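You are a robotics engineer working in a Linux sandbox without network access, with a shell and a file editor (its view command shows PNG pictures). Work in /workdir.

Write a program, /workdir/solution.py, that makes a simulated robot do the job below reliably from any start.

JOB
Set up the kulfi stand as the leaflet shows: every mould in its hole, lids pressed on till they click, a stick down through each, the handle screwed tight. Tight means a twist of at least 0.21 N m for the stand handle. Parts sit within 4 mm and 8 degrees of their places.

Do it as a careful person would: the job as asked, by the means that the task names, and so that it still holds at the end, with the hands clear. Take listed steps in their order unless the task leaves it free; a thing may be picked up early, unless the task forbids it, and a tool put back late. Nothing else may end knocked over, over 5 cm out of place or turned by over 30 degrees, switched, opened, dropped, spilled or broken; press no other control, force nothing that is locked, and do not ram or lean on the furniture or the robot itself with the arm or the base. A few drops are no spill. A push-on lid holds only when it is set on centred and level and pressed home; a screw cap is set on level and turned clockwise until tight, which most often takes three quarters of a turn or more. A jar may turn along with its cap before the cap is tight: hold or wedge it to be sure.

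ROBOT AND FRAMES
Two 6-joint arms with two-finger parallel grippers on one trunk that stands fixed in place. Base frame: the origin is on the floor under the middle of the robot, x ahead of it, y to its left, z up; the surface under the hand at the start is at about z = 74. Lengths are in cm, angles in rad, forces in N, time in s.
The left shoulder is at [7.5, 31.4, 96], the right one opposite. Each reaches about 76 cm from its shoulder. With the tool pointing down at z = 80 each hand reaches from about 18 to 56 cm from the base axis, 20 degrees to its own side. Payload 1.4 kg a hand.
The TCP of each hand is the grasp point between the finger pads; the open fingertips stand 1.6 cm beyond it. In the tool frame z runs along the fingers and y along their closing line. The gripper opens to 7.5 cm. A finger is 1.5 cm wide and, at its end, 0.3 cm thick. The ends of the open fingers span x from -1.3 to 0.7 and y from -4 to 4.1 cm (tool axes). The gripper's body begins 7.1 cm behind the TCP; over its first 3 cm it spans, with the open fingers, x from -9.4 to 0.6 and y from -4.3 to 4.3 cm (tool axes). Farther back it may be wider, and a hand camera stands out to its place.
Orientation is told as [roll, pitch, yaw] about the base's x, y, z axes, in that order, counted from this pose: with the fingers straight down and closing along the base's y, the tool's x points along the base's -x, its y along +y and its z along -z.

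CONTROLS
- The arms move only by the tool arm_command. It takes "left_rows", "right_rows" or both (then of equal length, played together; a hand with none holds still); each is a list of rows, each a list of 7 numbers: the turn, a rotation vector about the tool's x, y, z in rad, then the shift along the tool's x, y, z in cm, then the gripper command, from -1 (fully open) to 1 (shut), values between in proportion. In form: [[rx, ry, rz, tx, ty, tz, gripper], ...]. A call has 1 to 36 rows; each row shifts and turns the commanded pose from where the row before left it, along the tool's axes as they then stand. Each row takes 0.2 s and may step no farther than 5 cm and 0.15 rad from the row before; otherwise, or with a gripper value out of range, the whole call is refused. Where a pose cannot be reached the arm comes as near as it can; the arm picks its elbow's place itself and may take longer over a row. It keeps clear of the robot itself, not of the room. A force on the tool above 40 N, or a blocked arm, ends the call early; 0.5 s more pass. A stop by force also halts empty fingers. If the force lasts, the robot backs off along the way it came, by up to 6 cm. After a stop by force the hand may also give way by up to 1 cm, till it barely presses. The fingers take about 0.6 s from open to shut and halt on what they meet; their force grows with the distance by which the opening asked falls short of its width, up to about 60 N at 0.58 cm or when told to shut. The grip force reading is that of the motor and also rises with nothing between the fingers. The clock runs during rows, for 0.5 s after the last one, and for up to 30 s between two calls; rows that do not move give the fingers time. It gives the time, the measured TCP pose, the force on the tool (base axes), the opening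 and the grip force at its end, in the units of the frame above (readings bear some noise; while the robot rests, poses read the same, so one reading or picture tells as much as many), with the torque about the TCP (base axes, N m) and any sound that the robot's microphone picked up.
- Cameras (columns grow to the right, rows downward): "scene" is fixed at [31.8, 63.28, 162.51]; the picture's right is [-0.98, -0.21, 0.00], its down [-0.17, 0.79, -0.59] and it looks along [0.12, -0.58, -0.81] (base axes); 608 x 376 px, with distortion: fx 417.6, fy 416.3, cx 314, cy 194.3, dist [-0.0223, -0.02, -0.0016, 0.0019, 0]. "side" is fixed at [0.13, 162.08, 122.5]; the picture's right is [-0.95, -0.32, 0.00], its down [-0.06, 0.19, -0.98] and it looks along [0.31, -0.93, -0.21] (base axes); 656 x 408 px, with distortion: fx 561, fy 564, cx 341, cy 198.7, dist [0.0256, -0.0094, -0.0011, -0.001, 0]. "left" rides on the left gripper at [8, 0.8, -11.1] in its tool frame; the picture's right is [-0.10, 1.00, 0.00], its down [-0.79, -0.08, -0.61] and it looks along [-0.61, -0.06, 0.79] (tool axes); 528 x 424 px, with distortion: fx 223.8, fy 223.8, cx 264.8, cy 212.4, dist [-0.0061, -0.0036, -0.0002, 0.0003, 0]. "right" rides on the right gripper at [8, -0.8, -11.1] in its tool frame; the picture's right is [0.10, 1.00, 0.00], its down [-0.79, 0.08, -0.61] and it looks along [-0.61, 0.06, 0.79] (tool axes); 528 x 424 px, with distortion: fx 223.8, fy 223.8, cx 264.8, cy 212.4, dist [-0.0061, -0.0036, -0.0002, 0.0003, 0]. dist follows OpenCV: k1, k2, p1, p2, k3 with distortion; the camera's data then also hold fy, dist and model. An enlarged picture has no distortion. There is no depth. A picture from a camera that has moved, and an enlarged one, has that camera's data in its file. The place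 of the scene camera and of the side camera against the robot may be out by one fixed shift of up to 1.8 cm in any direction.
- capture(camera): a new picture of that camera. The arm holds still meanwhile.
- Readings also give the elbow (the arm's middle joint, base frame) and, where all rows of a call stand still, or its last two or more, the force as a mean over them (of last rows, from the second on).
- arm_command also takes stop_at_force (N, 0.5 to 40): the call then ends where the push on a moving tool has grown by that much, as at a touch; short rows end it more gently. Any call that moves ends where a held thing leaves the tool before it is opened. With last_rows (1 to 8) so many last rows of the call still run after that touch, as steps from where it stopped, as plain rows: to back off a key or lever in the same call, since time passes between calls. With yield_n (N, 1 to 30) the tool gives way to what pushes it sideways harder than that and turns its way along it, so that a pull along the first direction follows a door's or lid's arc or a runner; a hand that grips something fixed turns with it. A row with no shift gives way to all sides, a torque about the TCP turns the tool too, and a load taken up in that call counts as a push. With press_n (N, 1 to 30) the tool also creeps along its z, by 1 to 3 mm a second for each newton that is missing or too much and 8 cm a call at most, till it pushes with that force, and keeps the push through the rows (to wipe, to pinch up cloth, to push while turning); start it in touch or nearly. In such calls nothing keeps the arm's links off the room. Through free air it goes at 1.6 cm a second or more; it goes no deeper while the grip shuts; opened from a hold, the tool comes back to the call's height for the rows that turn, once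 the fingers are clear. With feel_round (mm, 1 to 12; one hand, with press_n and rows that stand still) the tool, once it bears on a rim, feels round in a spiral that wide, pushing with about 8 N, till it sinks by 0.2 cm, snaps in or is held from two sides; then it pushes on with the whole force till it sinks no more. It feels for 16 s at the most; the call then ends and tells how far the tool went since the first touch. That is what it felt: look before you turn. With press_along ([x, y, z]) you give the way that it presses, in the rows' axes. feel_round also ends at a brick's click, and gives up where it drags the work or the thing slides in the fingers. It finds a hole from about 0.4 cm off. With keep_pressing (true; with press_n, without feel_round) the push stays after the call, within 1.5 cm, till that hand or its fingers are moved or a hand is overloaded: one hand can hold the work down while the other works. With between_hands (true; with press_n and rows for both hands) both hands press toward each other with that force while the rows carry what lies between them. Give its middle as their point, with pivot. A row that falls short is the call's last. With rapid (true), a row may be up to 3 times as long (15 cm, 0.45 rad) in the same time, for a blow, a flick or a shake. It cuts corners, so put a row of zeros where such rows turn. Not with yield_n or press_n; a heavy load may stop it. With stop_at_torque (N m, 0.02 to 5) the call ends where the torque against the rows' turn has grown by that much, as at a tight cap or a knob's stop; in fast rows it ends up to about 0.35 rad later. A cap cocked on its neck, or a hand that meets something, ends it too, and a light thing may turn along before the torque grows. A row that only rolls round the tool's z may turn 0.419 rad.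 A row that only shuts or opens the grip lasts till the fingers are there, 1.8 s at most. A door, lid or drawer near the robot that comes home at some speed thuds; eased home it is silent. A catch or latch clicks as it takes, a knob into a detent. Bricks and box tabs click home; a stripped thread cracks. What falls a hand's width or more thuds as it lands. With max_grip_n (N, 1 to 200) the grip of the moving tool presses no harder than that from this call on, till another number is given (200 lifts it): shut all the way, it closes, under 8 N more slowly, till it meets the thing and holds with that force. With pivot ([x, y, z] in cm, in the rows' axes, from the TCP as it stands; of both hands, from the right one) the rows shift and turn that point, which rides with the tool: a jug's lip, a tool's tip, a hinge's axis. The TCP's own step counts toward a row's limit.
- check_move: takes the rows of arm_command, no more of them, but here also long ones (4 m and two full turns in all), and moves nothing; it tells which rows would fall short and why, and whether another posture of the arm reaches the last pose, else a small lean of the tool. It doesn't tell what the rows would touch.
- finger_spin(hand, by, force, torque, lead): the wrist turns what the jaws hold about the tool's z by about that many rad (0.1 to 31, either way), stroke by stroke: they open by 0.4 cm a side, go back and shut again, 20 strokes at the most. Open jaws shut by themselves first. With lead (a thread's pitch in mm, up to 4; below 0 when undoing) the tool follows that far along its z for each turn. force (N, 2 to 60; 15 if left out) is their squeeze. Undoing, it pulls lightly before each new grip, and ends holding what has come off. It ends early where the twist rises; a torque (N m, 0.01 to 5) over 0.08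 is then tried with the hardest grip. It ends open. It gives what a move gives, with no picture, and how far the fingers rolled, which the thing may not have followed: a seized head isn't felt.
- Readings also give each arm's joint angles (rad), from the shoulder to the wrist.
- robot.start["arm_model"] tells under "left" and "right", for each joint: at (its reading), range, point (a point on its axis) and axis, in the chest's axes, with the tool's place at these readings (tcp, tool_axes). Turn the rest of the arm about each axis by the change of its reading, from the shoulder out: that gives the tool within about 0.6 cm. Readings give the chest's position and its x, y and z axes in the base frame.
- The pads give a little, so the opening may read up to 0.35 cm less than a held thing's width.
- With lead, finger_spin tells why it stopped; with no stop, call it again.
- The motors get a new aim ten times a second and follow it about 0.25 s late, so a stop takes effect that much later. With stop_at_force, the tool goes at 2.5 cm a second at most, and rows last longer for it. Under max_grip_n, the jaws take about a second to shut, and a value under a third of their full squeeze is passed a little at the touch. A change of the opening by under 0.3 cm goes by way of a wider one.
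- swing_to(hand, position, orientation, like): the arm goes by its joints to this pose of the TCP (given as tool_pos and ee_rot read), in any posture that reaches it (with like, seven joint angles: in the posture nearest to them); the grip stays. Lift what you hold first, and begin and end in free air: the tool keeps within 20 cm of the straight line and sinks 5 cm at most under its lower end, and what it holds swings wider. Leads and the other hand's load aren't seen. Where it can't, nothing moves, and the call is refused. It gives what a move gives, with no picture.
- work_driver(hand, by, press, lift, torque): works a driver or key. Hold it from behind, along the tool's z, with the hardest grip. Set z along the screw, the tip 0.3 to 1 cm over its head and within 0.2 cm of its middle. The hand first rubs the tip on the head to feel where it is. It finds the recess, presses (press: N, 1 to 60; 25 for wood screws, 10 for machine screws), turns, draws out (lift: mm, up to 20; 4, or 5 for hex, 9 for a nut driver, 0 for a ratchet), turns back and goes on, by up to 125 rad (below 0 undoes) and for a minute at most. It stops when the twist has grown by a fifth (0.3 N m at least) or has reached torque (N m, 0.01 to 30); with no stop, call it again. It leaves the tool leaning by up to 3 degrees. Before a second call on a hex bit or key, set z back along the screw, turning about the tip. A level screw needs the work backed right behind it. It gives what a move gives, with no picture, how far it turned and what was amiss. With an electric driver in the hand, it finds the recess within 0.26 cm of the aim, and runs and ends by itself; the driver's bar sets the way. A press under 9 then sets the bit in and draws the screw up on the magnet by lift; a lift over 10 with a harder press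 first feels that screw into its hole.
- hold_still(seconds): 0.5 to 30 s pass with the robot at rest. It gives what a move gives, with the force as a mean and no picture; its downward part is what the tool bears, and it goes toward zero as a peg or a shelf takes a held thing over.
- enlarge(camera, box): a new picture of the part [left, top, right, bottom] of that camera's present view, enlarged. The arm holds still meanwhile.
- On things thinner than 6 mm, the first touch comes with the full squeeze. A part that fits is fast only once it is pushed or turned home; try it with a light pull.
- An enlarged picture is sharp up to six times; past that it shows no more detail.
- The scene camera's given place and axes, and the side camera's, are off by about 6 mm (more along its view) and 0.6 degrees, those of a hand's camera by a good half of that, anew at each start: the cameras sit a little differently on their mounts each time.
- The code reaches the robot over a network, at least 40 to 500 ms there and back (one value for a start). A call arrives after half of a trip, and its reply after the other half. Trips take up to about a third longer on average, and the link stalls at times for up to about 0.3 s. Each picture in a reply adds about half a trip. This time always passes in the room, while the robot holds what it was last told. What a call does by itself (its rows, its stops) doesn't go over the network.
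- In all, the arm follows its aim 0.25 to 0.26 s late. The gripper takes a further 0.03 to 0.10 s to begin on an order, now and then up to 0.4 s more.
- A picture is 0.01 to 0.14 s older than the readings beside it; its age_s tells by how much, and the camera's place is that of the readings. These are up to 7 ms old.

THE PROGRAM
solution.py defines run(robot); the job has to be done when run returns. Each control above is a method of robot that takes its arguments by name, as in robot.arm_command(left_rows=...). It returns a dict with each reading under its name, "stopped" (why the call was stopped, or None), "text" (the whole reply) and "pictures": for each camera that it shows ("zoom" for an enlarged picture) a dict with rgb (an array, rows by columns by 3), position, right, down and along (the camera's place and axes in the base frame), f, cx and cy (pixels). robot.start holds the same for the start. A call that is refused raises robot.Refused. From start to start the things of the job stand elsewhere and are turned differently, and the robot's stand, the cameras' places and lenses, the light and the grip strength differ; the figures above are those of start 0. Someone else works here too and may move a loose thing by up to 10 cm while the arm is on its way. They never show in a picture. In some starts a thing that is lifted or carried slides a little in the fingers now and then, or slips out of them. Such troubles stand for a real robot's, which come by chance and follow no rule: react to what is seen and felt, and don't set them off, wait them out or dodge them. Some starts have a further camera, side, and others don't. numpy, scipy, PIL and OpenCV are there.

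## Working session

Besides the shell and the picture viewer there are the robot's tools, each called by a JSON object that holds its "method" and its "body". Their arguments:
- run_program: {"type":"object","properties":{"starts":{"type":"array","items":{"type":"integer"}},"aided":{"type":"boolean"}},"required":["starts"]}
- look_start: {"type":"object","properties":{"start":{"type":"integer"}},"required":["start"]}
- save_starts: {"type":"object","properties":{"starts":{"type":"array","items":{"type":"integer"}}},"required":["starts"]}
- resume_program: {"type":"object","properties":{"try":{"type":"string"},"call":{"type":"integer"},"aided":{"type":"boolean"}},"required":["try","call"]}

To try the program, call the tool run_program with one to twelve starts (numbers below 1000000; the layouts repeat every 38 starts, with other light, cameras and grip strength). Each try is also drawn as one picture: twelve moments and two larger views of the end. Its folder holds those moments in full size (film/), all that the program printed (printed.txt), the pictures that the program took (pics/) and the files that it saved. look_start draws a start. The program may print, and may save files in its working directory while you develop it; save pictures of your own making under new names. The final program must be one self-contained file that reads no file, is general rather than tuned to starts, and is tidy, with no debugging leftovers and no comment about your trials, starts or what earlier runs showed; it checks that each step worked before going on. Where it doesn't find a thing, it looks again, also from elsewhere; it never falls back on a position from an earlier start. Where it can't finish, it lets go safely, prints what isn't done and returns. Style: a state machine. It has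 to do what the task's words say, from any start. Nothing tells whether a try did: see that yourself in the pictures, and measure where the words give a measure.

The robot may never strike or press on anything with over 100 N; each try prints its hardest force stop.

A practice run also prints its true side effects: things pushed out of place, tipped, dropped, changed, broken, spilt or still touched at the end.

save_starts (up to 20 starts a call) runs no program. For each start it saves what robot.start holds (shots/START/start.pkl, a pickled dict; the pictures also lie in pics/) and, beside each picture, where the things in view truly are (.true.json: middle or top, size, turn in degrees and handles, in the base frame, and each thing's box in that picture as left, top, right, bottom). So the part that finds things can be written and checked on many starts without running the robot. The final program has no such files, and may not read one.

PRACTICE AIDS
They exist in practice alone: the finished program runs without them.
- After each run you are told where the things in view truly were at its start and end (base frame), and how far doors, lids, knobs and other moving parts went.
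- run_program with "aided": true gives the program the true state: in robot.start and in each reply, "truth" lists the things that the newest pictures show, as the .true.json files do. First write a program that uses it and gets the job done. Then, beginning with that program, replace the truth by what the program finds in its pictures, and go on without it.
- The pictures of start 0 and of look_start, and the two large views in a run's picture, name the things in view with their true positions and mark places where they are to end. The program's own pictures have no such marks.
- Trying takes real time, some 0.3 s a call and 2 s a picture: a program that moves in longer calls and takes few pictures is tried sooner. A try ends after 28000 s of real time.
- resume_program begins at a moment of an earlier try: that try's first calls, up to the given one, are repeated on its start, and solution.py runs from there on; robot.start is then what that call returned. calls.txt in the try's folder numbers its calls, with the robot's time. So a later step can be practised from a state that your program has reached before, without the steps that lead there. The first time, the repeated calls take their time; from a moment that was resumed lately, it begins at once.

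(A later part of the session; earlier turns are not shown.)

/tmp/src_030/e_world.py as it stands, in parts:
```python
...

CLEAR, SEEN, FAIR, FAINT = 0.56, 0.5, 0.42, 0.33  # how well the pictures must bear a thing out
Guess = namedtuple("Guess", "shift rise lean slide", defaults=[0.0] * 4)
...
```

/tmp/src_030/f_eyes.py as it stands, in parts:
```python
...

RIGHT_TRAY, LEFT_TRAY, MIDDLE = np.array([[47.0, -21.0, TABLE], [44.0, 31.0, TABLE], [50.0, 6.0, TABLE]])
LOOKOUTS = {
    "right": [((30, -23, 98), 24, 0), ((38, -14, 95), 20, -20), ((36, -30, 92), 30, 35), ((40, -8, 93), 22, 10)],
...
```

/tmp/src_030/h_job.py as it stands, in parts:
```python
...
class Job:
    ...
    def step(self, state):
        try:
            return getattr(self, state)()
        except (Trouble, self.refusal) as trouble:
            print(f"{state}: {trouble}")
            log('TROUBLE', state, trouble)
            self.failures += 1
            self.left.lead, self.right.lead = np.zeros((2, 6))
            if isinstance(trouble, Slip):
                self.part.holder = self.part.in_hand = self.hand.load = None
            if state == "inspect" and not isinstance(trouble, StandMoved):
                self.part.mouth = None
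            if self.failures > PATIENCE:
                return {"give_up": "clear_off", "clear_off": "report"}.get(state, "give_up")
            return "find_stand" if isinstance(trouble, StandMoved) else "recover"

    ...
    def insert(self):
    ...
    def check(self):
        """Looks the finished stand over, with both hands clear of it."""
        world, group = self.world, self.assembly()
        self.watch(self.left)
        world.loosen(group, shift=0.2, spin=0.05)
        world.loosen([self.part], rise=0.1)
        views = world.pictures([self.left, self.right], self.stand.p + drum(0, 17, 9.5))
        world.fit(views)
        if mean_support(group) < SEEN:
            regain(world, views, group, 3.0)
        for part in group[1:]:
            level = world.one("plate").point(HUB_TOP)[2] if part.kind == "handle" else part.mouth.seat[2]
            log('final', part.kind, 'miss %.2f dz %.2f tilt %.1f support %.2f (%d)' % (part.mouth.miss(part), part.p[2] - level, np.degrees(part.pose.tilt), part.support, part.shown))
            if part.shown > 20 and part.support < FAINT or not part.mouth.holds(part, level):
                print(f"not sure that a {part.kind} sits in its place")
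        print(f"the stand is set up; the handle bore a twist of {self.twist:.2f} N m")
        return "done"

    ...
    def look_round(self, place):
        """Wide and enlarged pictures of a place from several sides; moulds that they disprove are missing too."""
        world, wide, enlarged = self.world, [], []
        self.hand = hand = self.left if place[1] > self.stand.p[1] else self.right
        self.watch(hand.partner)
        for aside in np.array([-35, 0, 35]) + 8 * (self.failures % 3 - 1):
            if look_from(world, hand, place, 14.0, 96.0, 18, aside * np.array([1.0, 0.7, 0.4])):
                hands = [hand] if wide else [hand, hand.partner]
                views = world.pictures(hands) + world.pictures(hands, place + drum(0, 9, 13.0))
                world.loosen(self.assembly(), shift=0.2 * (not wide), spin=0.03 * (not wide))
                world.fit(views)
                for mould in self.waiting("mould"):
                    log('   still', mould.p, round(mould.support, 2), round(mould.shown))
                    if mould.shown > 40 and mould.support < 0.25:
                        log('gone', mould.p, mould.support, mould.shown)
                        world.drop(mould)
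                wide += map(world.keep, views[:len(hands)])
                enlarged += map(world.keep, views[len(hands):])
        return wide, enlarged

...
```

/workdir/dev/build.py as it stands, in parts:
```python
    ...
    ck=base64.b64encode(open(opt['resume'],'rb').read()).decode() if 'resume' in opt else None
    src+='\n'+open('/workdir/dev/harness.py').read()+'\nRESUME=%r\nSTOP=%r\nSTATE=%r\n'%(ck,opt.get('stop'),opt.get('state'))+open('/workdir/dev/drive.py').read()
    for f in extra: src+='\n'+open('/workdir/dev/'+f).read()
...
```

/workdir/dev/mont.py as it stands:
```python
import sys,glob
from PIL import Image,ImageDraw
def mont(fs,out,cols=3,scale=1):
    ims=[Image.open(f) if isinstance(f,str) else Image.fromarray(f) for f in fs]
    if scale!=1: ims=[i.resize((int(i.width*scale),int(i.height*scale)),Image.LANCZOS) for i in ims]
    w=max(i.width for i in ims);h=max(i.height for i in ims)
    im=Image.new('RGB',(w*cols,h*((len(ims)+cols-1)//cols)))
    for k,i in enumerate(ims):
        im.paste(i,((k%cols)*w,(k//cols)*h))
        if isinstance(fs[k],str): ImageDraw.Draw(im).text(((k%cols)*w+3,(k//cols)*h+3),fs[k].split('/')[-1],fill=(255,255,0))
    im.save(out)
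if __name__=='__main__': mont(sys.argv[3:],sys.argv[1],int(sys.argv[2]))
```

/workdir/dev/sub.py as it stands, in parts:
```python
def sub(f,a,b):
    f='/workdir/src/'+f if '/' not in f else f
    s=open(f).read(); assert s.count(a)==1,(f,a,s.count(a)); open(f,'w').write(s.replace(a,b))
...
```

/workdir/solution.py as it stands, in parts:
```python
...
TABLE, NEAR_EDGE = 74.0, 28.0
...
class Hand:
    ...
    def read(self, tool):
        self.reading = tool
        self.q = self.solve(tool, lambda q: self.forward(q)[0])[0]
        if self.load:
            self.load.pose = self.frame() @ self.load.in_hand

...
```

```bash
cd /workdir; grep "final" runs/030_start75/log.txt | cut -c1-120 | head -8; echo; awk '$1>=186 && $1<=215' runs/030_start77/log.txt | grep -vE "guess|settle" | cut -c1-170; echo;  awk '$1>=512 && $1<=552' runs/030_start79/log.txt | grep -vE "guess|settle" | cut -c1-170
```

```text
 636 1278.1 final lid miss 0.12 dz 0.05 tilt 1.2 support 0.77 (114)
 636 1278.1 final lid miss 0.10 dz 0.04 tilt 1.1 support 0.83 (94)
 636 1278.1 final lid miss 0.16 dz 0.04 tilt 1.3 support 0.83 (99)
 636 1278.1 final lid miss 0.12 dz 0.04 tilt 1.0 support 0.80 (133)
 636 1278.1 final lid miss 0.12 dz 0.06 tilt 1.3 support 0.80 (130)
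 636 1278.1 final lid miss 0.07 dz 0.03 tilt 1.4 support 0.82 (130)
 636 1278.1 final plate miss 0.06 dz 0.03 tilt 0.1 support 0.71 (260)
 636 1278.1 final handle miss 0.02 dz 0.01 tilt 0.5 support 0.76 (134)

 188  347.2    look ['right'] lid 0.83 group 0.00 lid:0.83 lid:0.75 wid:0.69
 191  351.9    grip lid 4.92 30.4
 192  352.9 == STATE aim
 192  352.9    stance 0.1 -0.5 [ 0.77  1.06  0.77  1.06  1.31 -0.71] 0.78
 195  357.9    look ['right', 'left'] lid 0.86 group 0.71 lid:0.86 lid:0.91 lid:0.88 pla:0.67 wid:0.96 sta:0.49 han:0.93 nar:0.82 mou:0.84 mou:0.62 mou:0.76 mou:0.64 mou:
 195  357.9    aim lid [0.05 0.3  3.13] tilt 3.7 in hand [-0.15 -0.01  0.4 ]
 195  357.9      lower [0.05 0.3  3.13] [0. 0. 0. 0. 0. 0.]
 195  357.9 TROUBLE aim the right hand cannot reach [43.   8.9 86.7]
 195  357.9 == STATE recover
 197  360.6 == STATE aim
 197  360.6    stance 0.1 -0.51 [ 0.78  1.01  0.86  0.96  1.47 -0.2 ] 0.58
 200  362.9    look ['right', 'left'] lid 0.87 group 0.71 lid:0.87 lid:0.90 lid:0.85 pla:0.70 wid:0.96 sta:0.53 nar:0.89 mou:0.80 mou:0.70 mou:0.76 mou:0.49 mou:0.63 sti:
 200  362.9    aim lid [ 0.17 -0.09  2.91] tilt 0.8 in hand [-0.19 -0.02  0.44]
 200  362.9      lower [ 0.17 -0.09  2.91] [0. 0. 0. 0. 0. 0.]
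 201  364.9      lower [-0.06  0.03  1.11] [ -0.06  -9.33  28.52 -21.33  -1.17   5.88]
 203  364.9    look ['right', 'left'] lid 0.85 group 0.68 lid:0.85 lid:0.90 pla:0.66 wid:0.95 sta:0.55 nar:0.80 mou:0.79 mou:0.67 mou:0.75 mou:0.46 mou:0.59 sti:-0.20
 203  364.9    aim lid [-0.06  0.02  1.12] tilt 0.5 in hand [-0.19 -0.01  0.43]
 203  364.9      lower [-0.06  0.02  1.12] [  1.4  -10.29  19.74 -12.8    4.83   3.02]
 204  366.6      lower [-0.04  0.04  1.07] [  1.42 -10.36  20.02 -13.31   5.07   2.97]
 205  367.4      lower [-0.06  0.05  0.61] [  0.23  -8.22  24.86 -18.62   2.92   0.97]
 206  368.3      lower [-0.08 -0.07  0.33] [-1.35 -4.43 10.35 -6.22  0.65 -1.39]
 207  370.3      lower [ 0.02 -0.01  0.95] [-1.98 -0.29  2.91 -3.28 -1.45 -3.97]
 208  371.1      lower [0.08 0.1  0.77] [ -1.89  -2.59  11.48 -10.47  -1.38  -1.48]
 209  371.9      lower [ 0.05 -0.18 -0.09] [ -2.48  -6.69  23.16 -16.76  -2.39   0.22]
 210  374.0      lower [-0.08 -0.05  1.08] [ 0.11 -8.54  4.01  0.82  0.25  2.18]
 211  374.8      lower [ 0.06 -0.04  0.88] [  0.65  -9.92  16.04 -12.43   2.42   2.13]
 212  375.6      lower [0.02 0.05 0.67] [  1.11 -12.04  23.5  -18.28   1.     1.85]
 213  376.4      lower [ 0.1  -0.09  0.26] [  0.77 -13.65  29.29 -21.9    0.63   1.98]
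 213  376.4 == STATE insert
 214  378.3    in lid 1.2 [ 0.1   0.2  -0.86] [3.6 3.3 0.8]
 214  378.3 == STATE press_home
 215  380.3    [arm_command] stopped=None ['heard: snap']
 215  380.3    press 8 [ 0.09  0.07 -1.12] [1.3 1.5 7.4]

 512  850.4 == STATE aim
 512  850.4    stance 0.1 -1.0 [0.87 0.51 1.51 0.63 1.59 0.04] 2.66
 515  855.3    look ['right', 'left'] handle 0.80 group 0.81 lid:0.80 lid:0.81 lid:0.80 lid:0.80 lid:0.88 pla:0.71 wid:0.94 sta:0.47 han:0.80 nar:0.94 mou:0.74 mou:0.74 m
 515  855.3    aim handle [-0.06 -0.21  2.91] tilt 1.4 in hand [0.02 0.01 7.03]
 515  855.3      lower [-0.06 -0.21  2.91] [0. 0. 0. 0. 0. 0.]
 516  857.6      lower [-0.1  -0.16  1.48] [ -0.17 -18.37   8.61  -7.52  -1.09  -1.22]
 517  858.5      lower [0.04 0.   1.12] [  1.68 -21.19  18.61 -21.19   1.69  -1.24]
 519  858.5    look ['right', 'left'] handle 0.81 group 0.81 lid:0.79 lid:0.81 lid:0.80 lid:0.80 lid:0.88 pla:0.72 wid:0.97 sta:0.45 han:0.81 nar:0.95 mou:0.87 mou:0.66 m
 519  858.5    aim handle [-0.01  0.    1.12] tilt 0.1 in hand [0.01 0.   7.03]
 519  858.5      lower [-0.01  0.    1.12] [  2.24 -20.21  17.56 -19.89   1.94  -1.67]
 520  860.5      lower [-0.08  0.    0.91] [  2.   -20.05  16.99 -18.94   0.98  -1.79]
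 521  861.4      lower [-0.05  0.08  0.69] [  1.98 -18.2   17.09 -20.79   2.04  -3.24]
 522  862.3      lower [0.05 0.03 0.48] [  1.48 -15.28  14.16 -18.05   2.82  -5.03]
 523  863.2      lower [0.05 0.03 0.26] [  1.57 -10.66   8.51 -12.37   3.34  -2.27]
 524  865.4      lower [-0.1   0.03  0.9 ] [ 1.68 -6.15  2.61 -6.35  3.86  0.5 ]
 525  866.2      lower [-0.05 -0.05  0.37] [  0.57  -8.59   9.35 -13.77   4.7    2.08]
 526  867.1      lower [0.01 0.08 0.32] [  0.69 -11.4    4.22  -8.36   4.92   1.32]
 527  869.3      lower [-0.1  -0.1   0.63] [  0.48 -11.58  13.62 -17.48   5.25  -0.26]
 528  870.2      lower [ 0.05 -0.03  0.4 ] [  0.45 -13.07   8.15 -13.71   5.14  -1.79]
 529  871.2      lower [-0.07  0.03  0.27] [ -0.29 -10.04   4.63 -10.67   1.86  -2.68]
 529  871.2 == STATE insert
 530  873.1    in handle 1.2 [0.55 0.81 0.01] [-1.7 -2.7  2.7]
 530  873.1 TROUBLE insert the handle has caught on something
 530  873.1 == STATE recover
 532  875.5 == STATE aim
 532  875.5    stance 0.1 -1.0 [0.88 0.51 1.51 0.63 1.59 0.04] 2.64
 535  878.7    look ['right', 'left'] handle 0.79 group 0.80 lid:0.79 lid:0.82 lid:0.80 lid:0.80 lid:0.88 pla:0.67 wid:0.95 sta:0.46 han:0.79 nar:0.94 mou:0.74 mou:0.81 m
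 535  878.7    aim handle [-0.69 -0.71  3.31] tilt 6.3 in hand [0.13 0.07 7.01]
 535  878.7      lower [-0.69 -0.71  3.31] [0. 0. 0. 0. 0. 0.]
 536  881.5      lower [-0.24 -0.27  1.14] [  3.08  20.52 -50.    50.     7.55   0.07]
 537  883.6      lower [-0.11 -0.08  1.92] [  0.46  -7.83 -10.54   8.14   2.73   0.  ]
 538  884.7      lower [-0.07 -0.03  1.25] [ -0.55 -10.47   4.52 -10.8    2.01   1.34]
 539  885.6      lower [0.01 0.07 0.93] [ -2.5  -12.11  10.67 -18.65  -0.66   1.98]
 541  885.6    look ['right', 'left'] handle 0.76 group 0.81 lid:0.80 lid:0.82 lid:0.81 lid:0.77 lid:0.88 pla:0.71 wid:0.97 sta:0.56 han:0.76 nar:0.93 mou:0.82 mou:0.53 m
 541  885.6    aim handle [-0.05  0.07  0.93] tilt 0.1 in hand [0.12 0.07 6.99]
 541  885.6      lower [-0.05  0.07  0.93] [ -2.67 -11.01   6.74 -13.15   0.6    3.16]
 542  887.8      lower [-0.16  0.02  0.81] [ -2.55 -10.98   5.82 -11.19  -0.07   3.09]
 543  888.8      lower [-0.04  0.06  0.59] [ -2.9   -8.69   9.37 -18.08   2.31   1.59]
 544  889.6      lower [0.08 0.13 0.51] [ -2.51  -9.19  12.65 -21.27   4.33  -0.37]
 545  890.5      lower [-0.04 -0.11  0.07] [ -2.21  -8.32  18.33 -25.02   4.9   -2.28]
 546  892.7      lower [ 0.05 -0.1   0.67] [ -1.09  -7.76  11.06 -18.77   5.35  -4.68]
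 547  893.6      lower [ 0.12 -0.01  0.52] [ -1.65 -10.35   8.25 -15.35   1.62  -4.78]
 548  894.5      lower [ 0.07 -0.03  0.22] [ -0.33  -8.73  10.33 -16.99   3.11  -0.47]
 549  896.6      lower [-0.07 -0.02  0.83] [ -0.24  -8.1    7.97 -13.9    2.62   2.78]
 550  897.5      lower [-0.05 -0.09  0.43] [ -0.58  -9.47  10.11 -17.13   2.45   1.26]
 551  898.4      lower [-0.07  0.11  0.39] [  0.41 -10.03   6.7  -14.94   3.2   -0.78]
 552  899.3      lower [0.02 0.07 0.1 ] [ -1.23  -6.6   10.53 -20.11   2.86  -2.19]
 552  899.3 == STATE insert
```

```bash
cd /workdir; grep "final mould" runs/030_start75/log.txt | cut -c1-120; echo; grep -h " final " runs/030_start*/log.txt | awk '{k=$4; m=$6; dz=($8<0?-$8:$8); t=$10; if(m>M[k])M[k]=m; if(dz>D[k])D[k]=dz; if(t>T[k])T[k]=t; n[k]++} END{for(k in n) print k,n[k],"max miss",M[k],"dz",D[k],"tilt",T[k]}'; grep -h "final mould" runs/030_start*/log.txt | awk '{print $12,$13}' | sort -n | head -12 | tr '\n' ';'; ls runs/030_start75/ov | tail -4
```

```text
 636 1278.1 final mould miss 0.06 dz 0.02 tilt 1.5 support 0.43 (35)
 636 1278.1 final mould miss 0.10 dz 0.03 tilt 1.1 support 0.53 (17)
 636 1278.1 final mould miss 0.04 dz 0.02 tilt 1.6 support 0.40 (40)
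 636 1278.1 final mould miss 0.06 dz 0.05 tilt 1.4 support 0.70 (14)
 636 1278.1 final mould miss 0.08 dz 0.04 tilt 1.1 support 0.39 (44)
 636 1278.1 final mould miss 0.02 dz 0.05 tilt 0.4 support 0.32 (48)

lid 72 max miss 0.22 dz 0.08 tilt 1.4
plate 12 max miss 0.07 dz 0.04 tilt 0.2
mould 72 max miss 0.33 dz 0.06 tilt 1.9
stick 72 max miss 0.11 dz 0.03 tilt 2.8
handle 12 max miss 0.02 dz 0.02 tilt 0.5
0.25 (18);0.32 (48);0.33 (37);0.34 (21);0.37 (45);0.39 (44);0.39 (53);0.40 (40);0.40 (45);0.41 (39);0.41 (44);0.42 (48);0593.jpg
0602.jpg
0613.jpg
0636.jpg
```

```bash
cd /workdir; for s in 69 70 71 72 73 74 75 76 77 78 79 80; do ls runs/030_start$s/pics/*.png | tail -1; done > /tmp/l.txt; python dev/mont.py /tmp/end30.png 4 $(cat /tmp/l.txt); head -2 /tmp/l.txt
```

```text
runs/030_start69/pics/694_zoom.png
runs/030_start70/pics/711_zoom.png
```

View /tmp/end30.png

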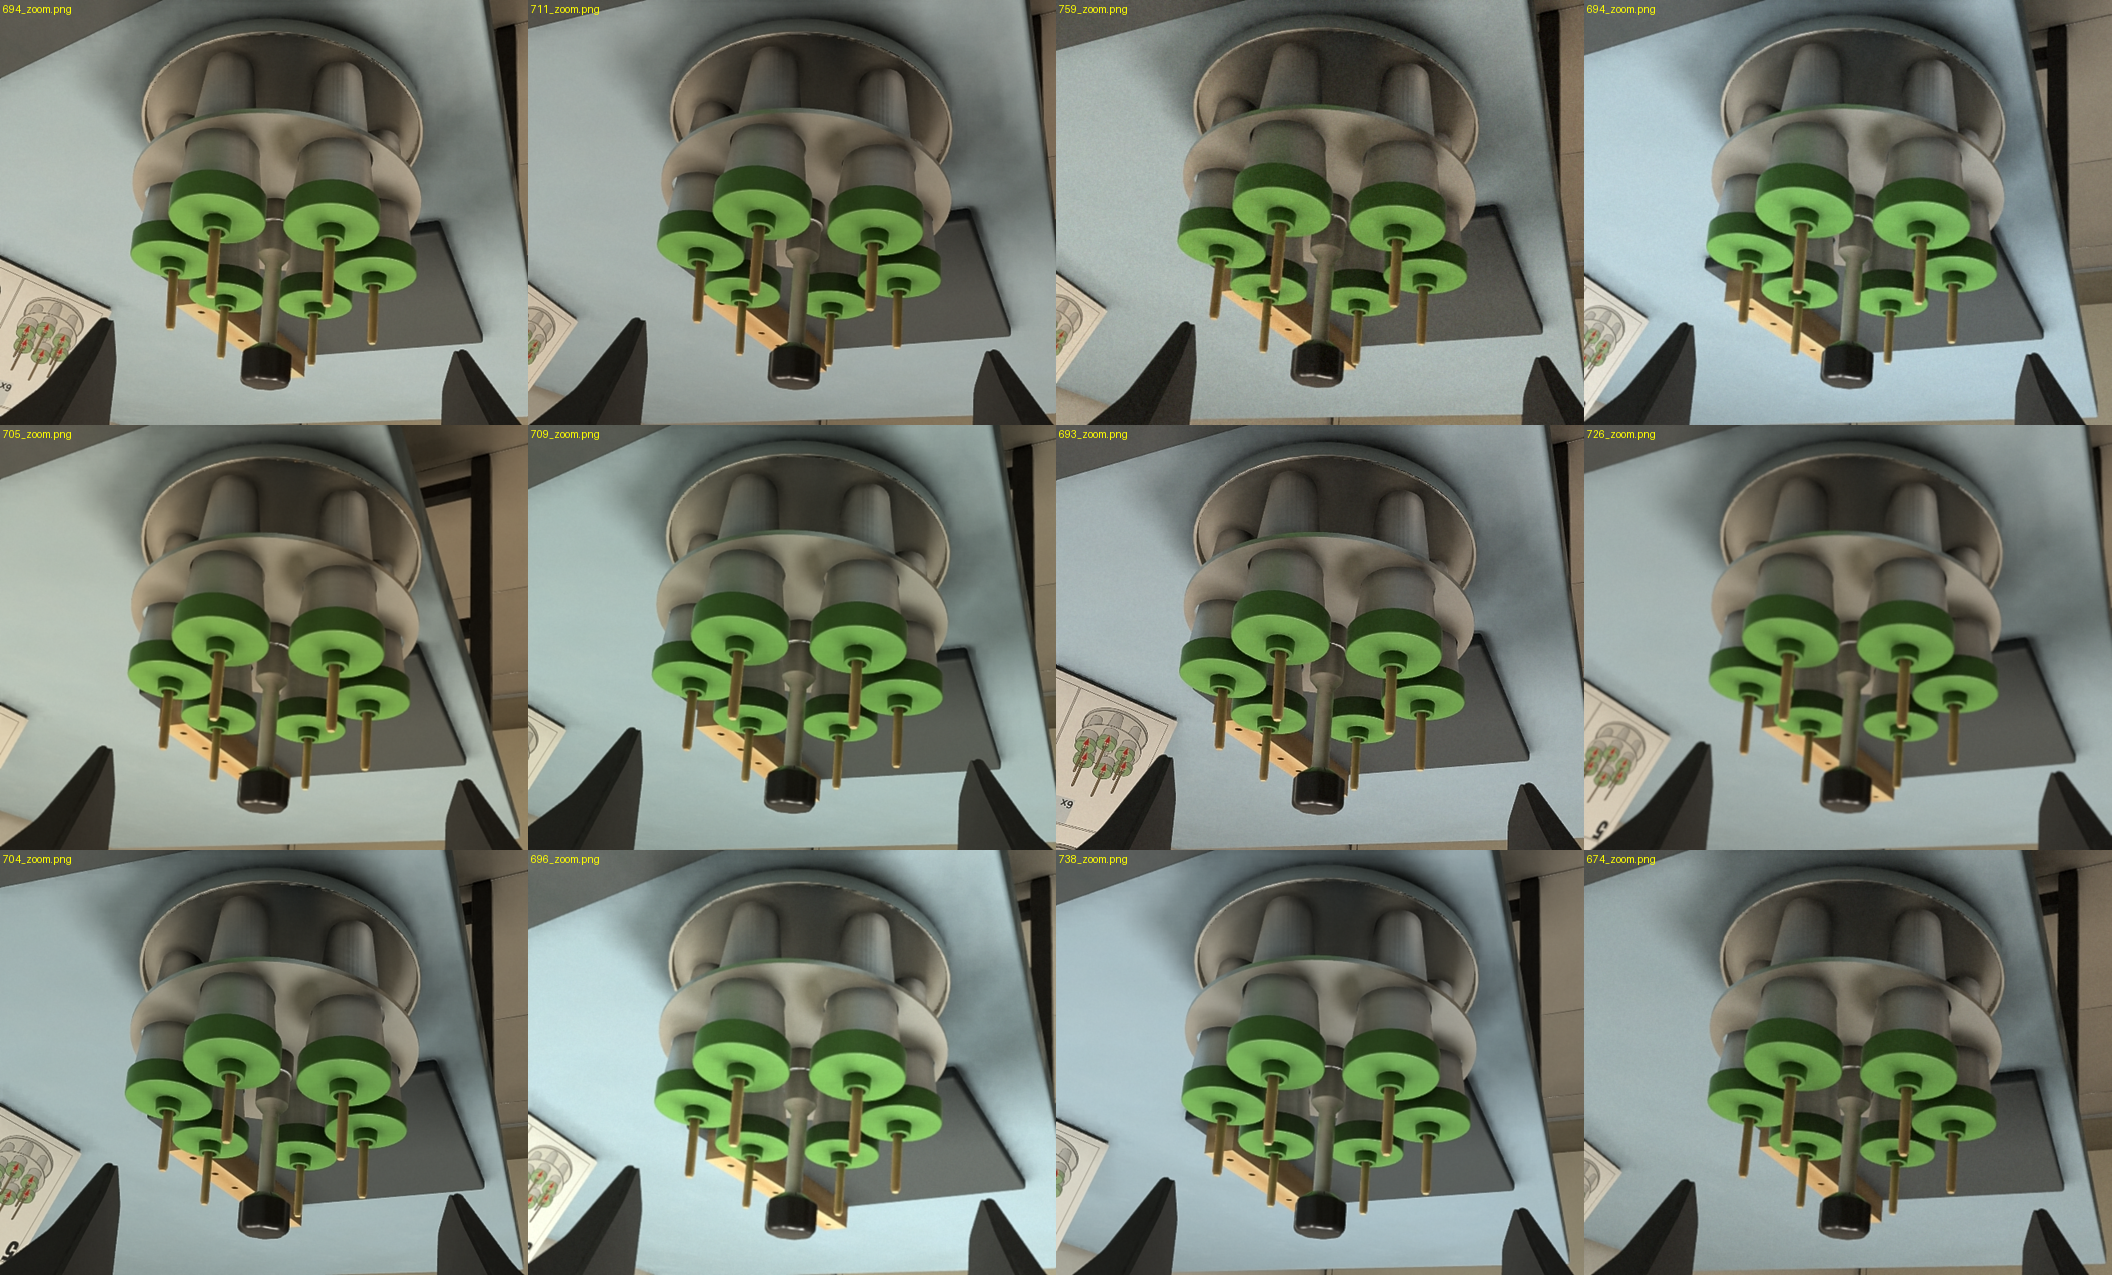

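```bash
cd /workdir; export OMP_NUM_THREADS=1; grep -h "final stick" runs/030_start*/log.txt | awk '{print $12,$13}' | sort -n | head -5 | tr '\n' ';'; cat > /tmp/ed.py <<'EOF'
import sys; sys.path.insert(0,'/workdir/dev')
from sub import *
sub('e_world.py','CLEAR, SEEN, FAIR, FAINT = 0.56, 0.5, 0.42, 0.33  #','CLEAR, SEEN, FAIR, FAINT, GONE = 0.56, 0.5, 0.42, 0.33, 0.25  #')
sub('h_job.py','mould.shown > 40 and mould.support < 0.25','mould.shown > 40 and mould.support < GONE')
sub('h_job.py','part.shown > 20 and part.support < FAINT or','part.shown > 20 and part.support < GONE or')
sub('h_job.py','except (Trouble, self.refusal) as trouble','except (Trouble, self.refusal, np.linalg.LinAlgError) as trouble')
sub('f_eyes.py','''RIGHT_TRAY, LEFT_TRAY, MIDDLE = np.array([[47.0, -21.0, TABLE], [44.0, 31.0, TABLE], [50.0, 6.0, TABLE]])
''','''# The middles of the table's three areas that are searched, and the hands' lookouts: place, lean and turn in degrees.
RIGHT_AREA, LEFT_AREA, MIDDLE_AREA = np.array([[47.0, -21.0, TABLE], [44.0, 31.0, TABLE], [50.0, 6.0, TABLE]])
''')
import re
s=open('/workdir/src/f_eyes.py').read()
s=s.replace('RIGHT_TRAY','RIGHT_AREA').replace('LEFT_TRAY','LEFT_AREA'); s=re.sub(r'\bMIDDLE\b','MIDDLE_AREA',s)
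open('/workdir/src/f_eyes.py','w').write(s)
EOF
python /tmp/ed.py; grep -n "RIGHT_TRAY\|LEFT_TRAY\|\bMIDDLE\b" src/*.py dev/{mock,cover,harness,drive,s2,replay}.py; timeout 250 python dev/mock.py 30 2>&1 | tail -2; python dev/build.py final; python dev/lint.py; grep -n "log(\|DEV\|open(" solution.py; grep -n "^\s*#\|  # " solution.py; rm -rf /tmp/src_031; cp -r src /tmp/src_031; cp solution.py /tmp/final_031.py
```

```text
0.81 (54);0.81 (54);0.82 (56);0.83 (54);0.84 (54);the stand is set up; the handle bore a twist of 0.50 N m
30 calls 554 pics 167 time 713 due None
1915 lines
33:# ---------------------------------------------------------------- geometry
113:# ---------------------------------------------------------------- the parts' shapes
115:# How an edge looks, in the channels grey, green and warm: inside minus outside.
294:SLOPES = {"mould": 0.096, "stick": 0.0, "handle": 0.055}  # of the long parts' axes, when they lie on their sides
352:# ---------------------------------------------------------------- pictures
488:# ---------------------------------------------------------------- arms
520:    # -- kinematics
590:    # -- readings
623:    # -- motion
722:# ---------------------------------------------------------------- what stands where
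724:CLEAR, SEEN, FAIR, FAINT, GONE = 0.56, 0.5, 0.42, 0.33, 0.25  # how well the pictures must bear a thing out
956:# ---------------------------------------------------------------- finding things
958:# The middles of the table's three areas that are searched, and the hands' lookouts: place, lean and turn in degrees.
1139:# ---------------------------------------------------------------- handling
1141:# For a standing part: the fingertips' height, its width there, the openings before and after, the squeeze, the lift.
1151:# For a fallen part: places along its axis where it may be held, the best first, with its width there.
1417:# ---------------------------------------------------------------- the job
1419:# In the leaflet's order: the part with the mouths, where they are, how deep the part goes, how true the aim must be.
1482:    # -- what is where
1524:    # -- looking
1557:    # -- the steps of the job
1773:    # -- when a step has not worked
```

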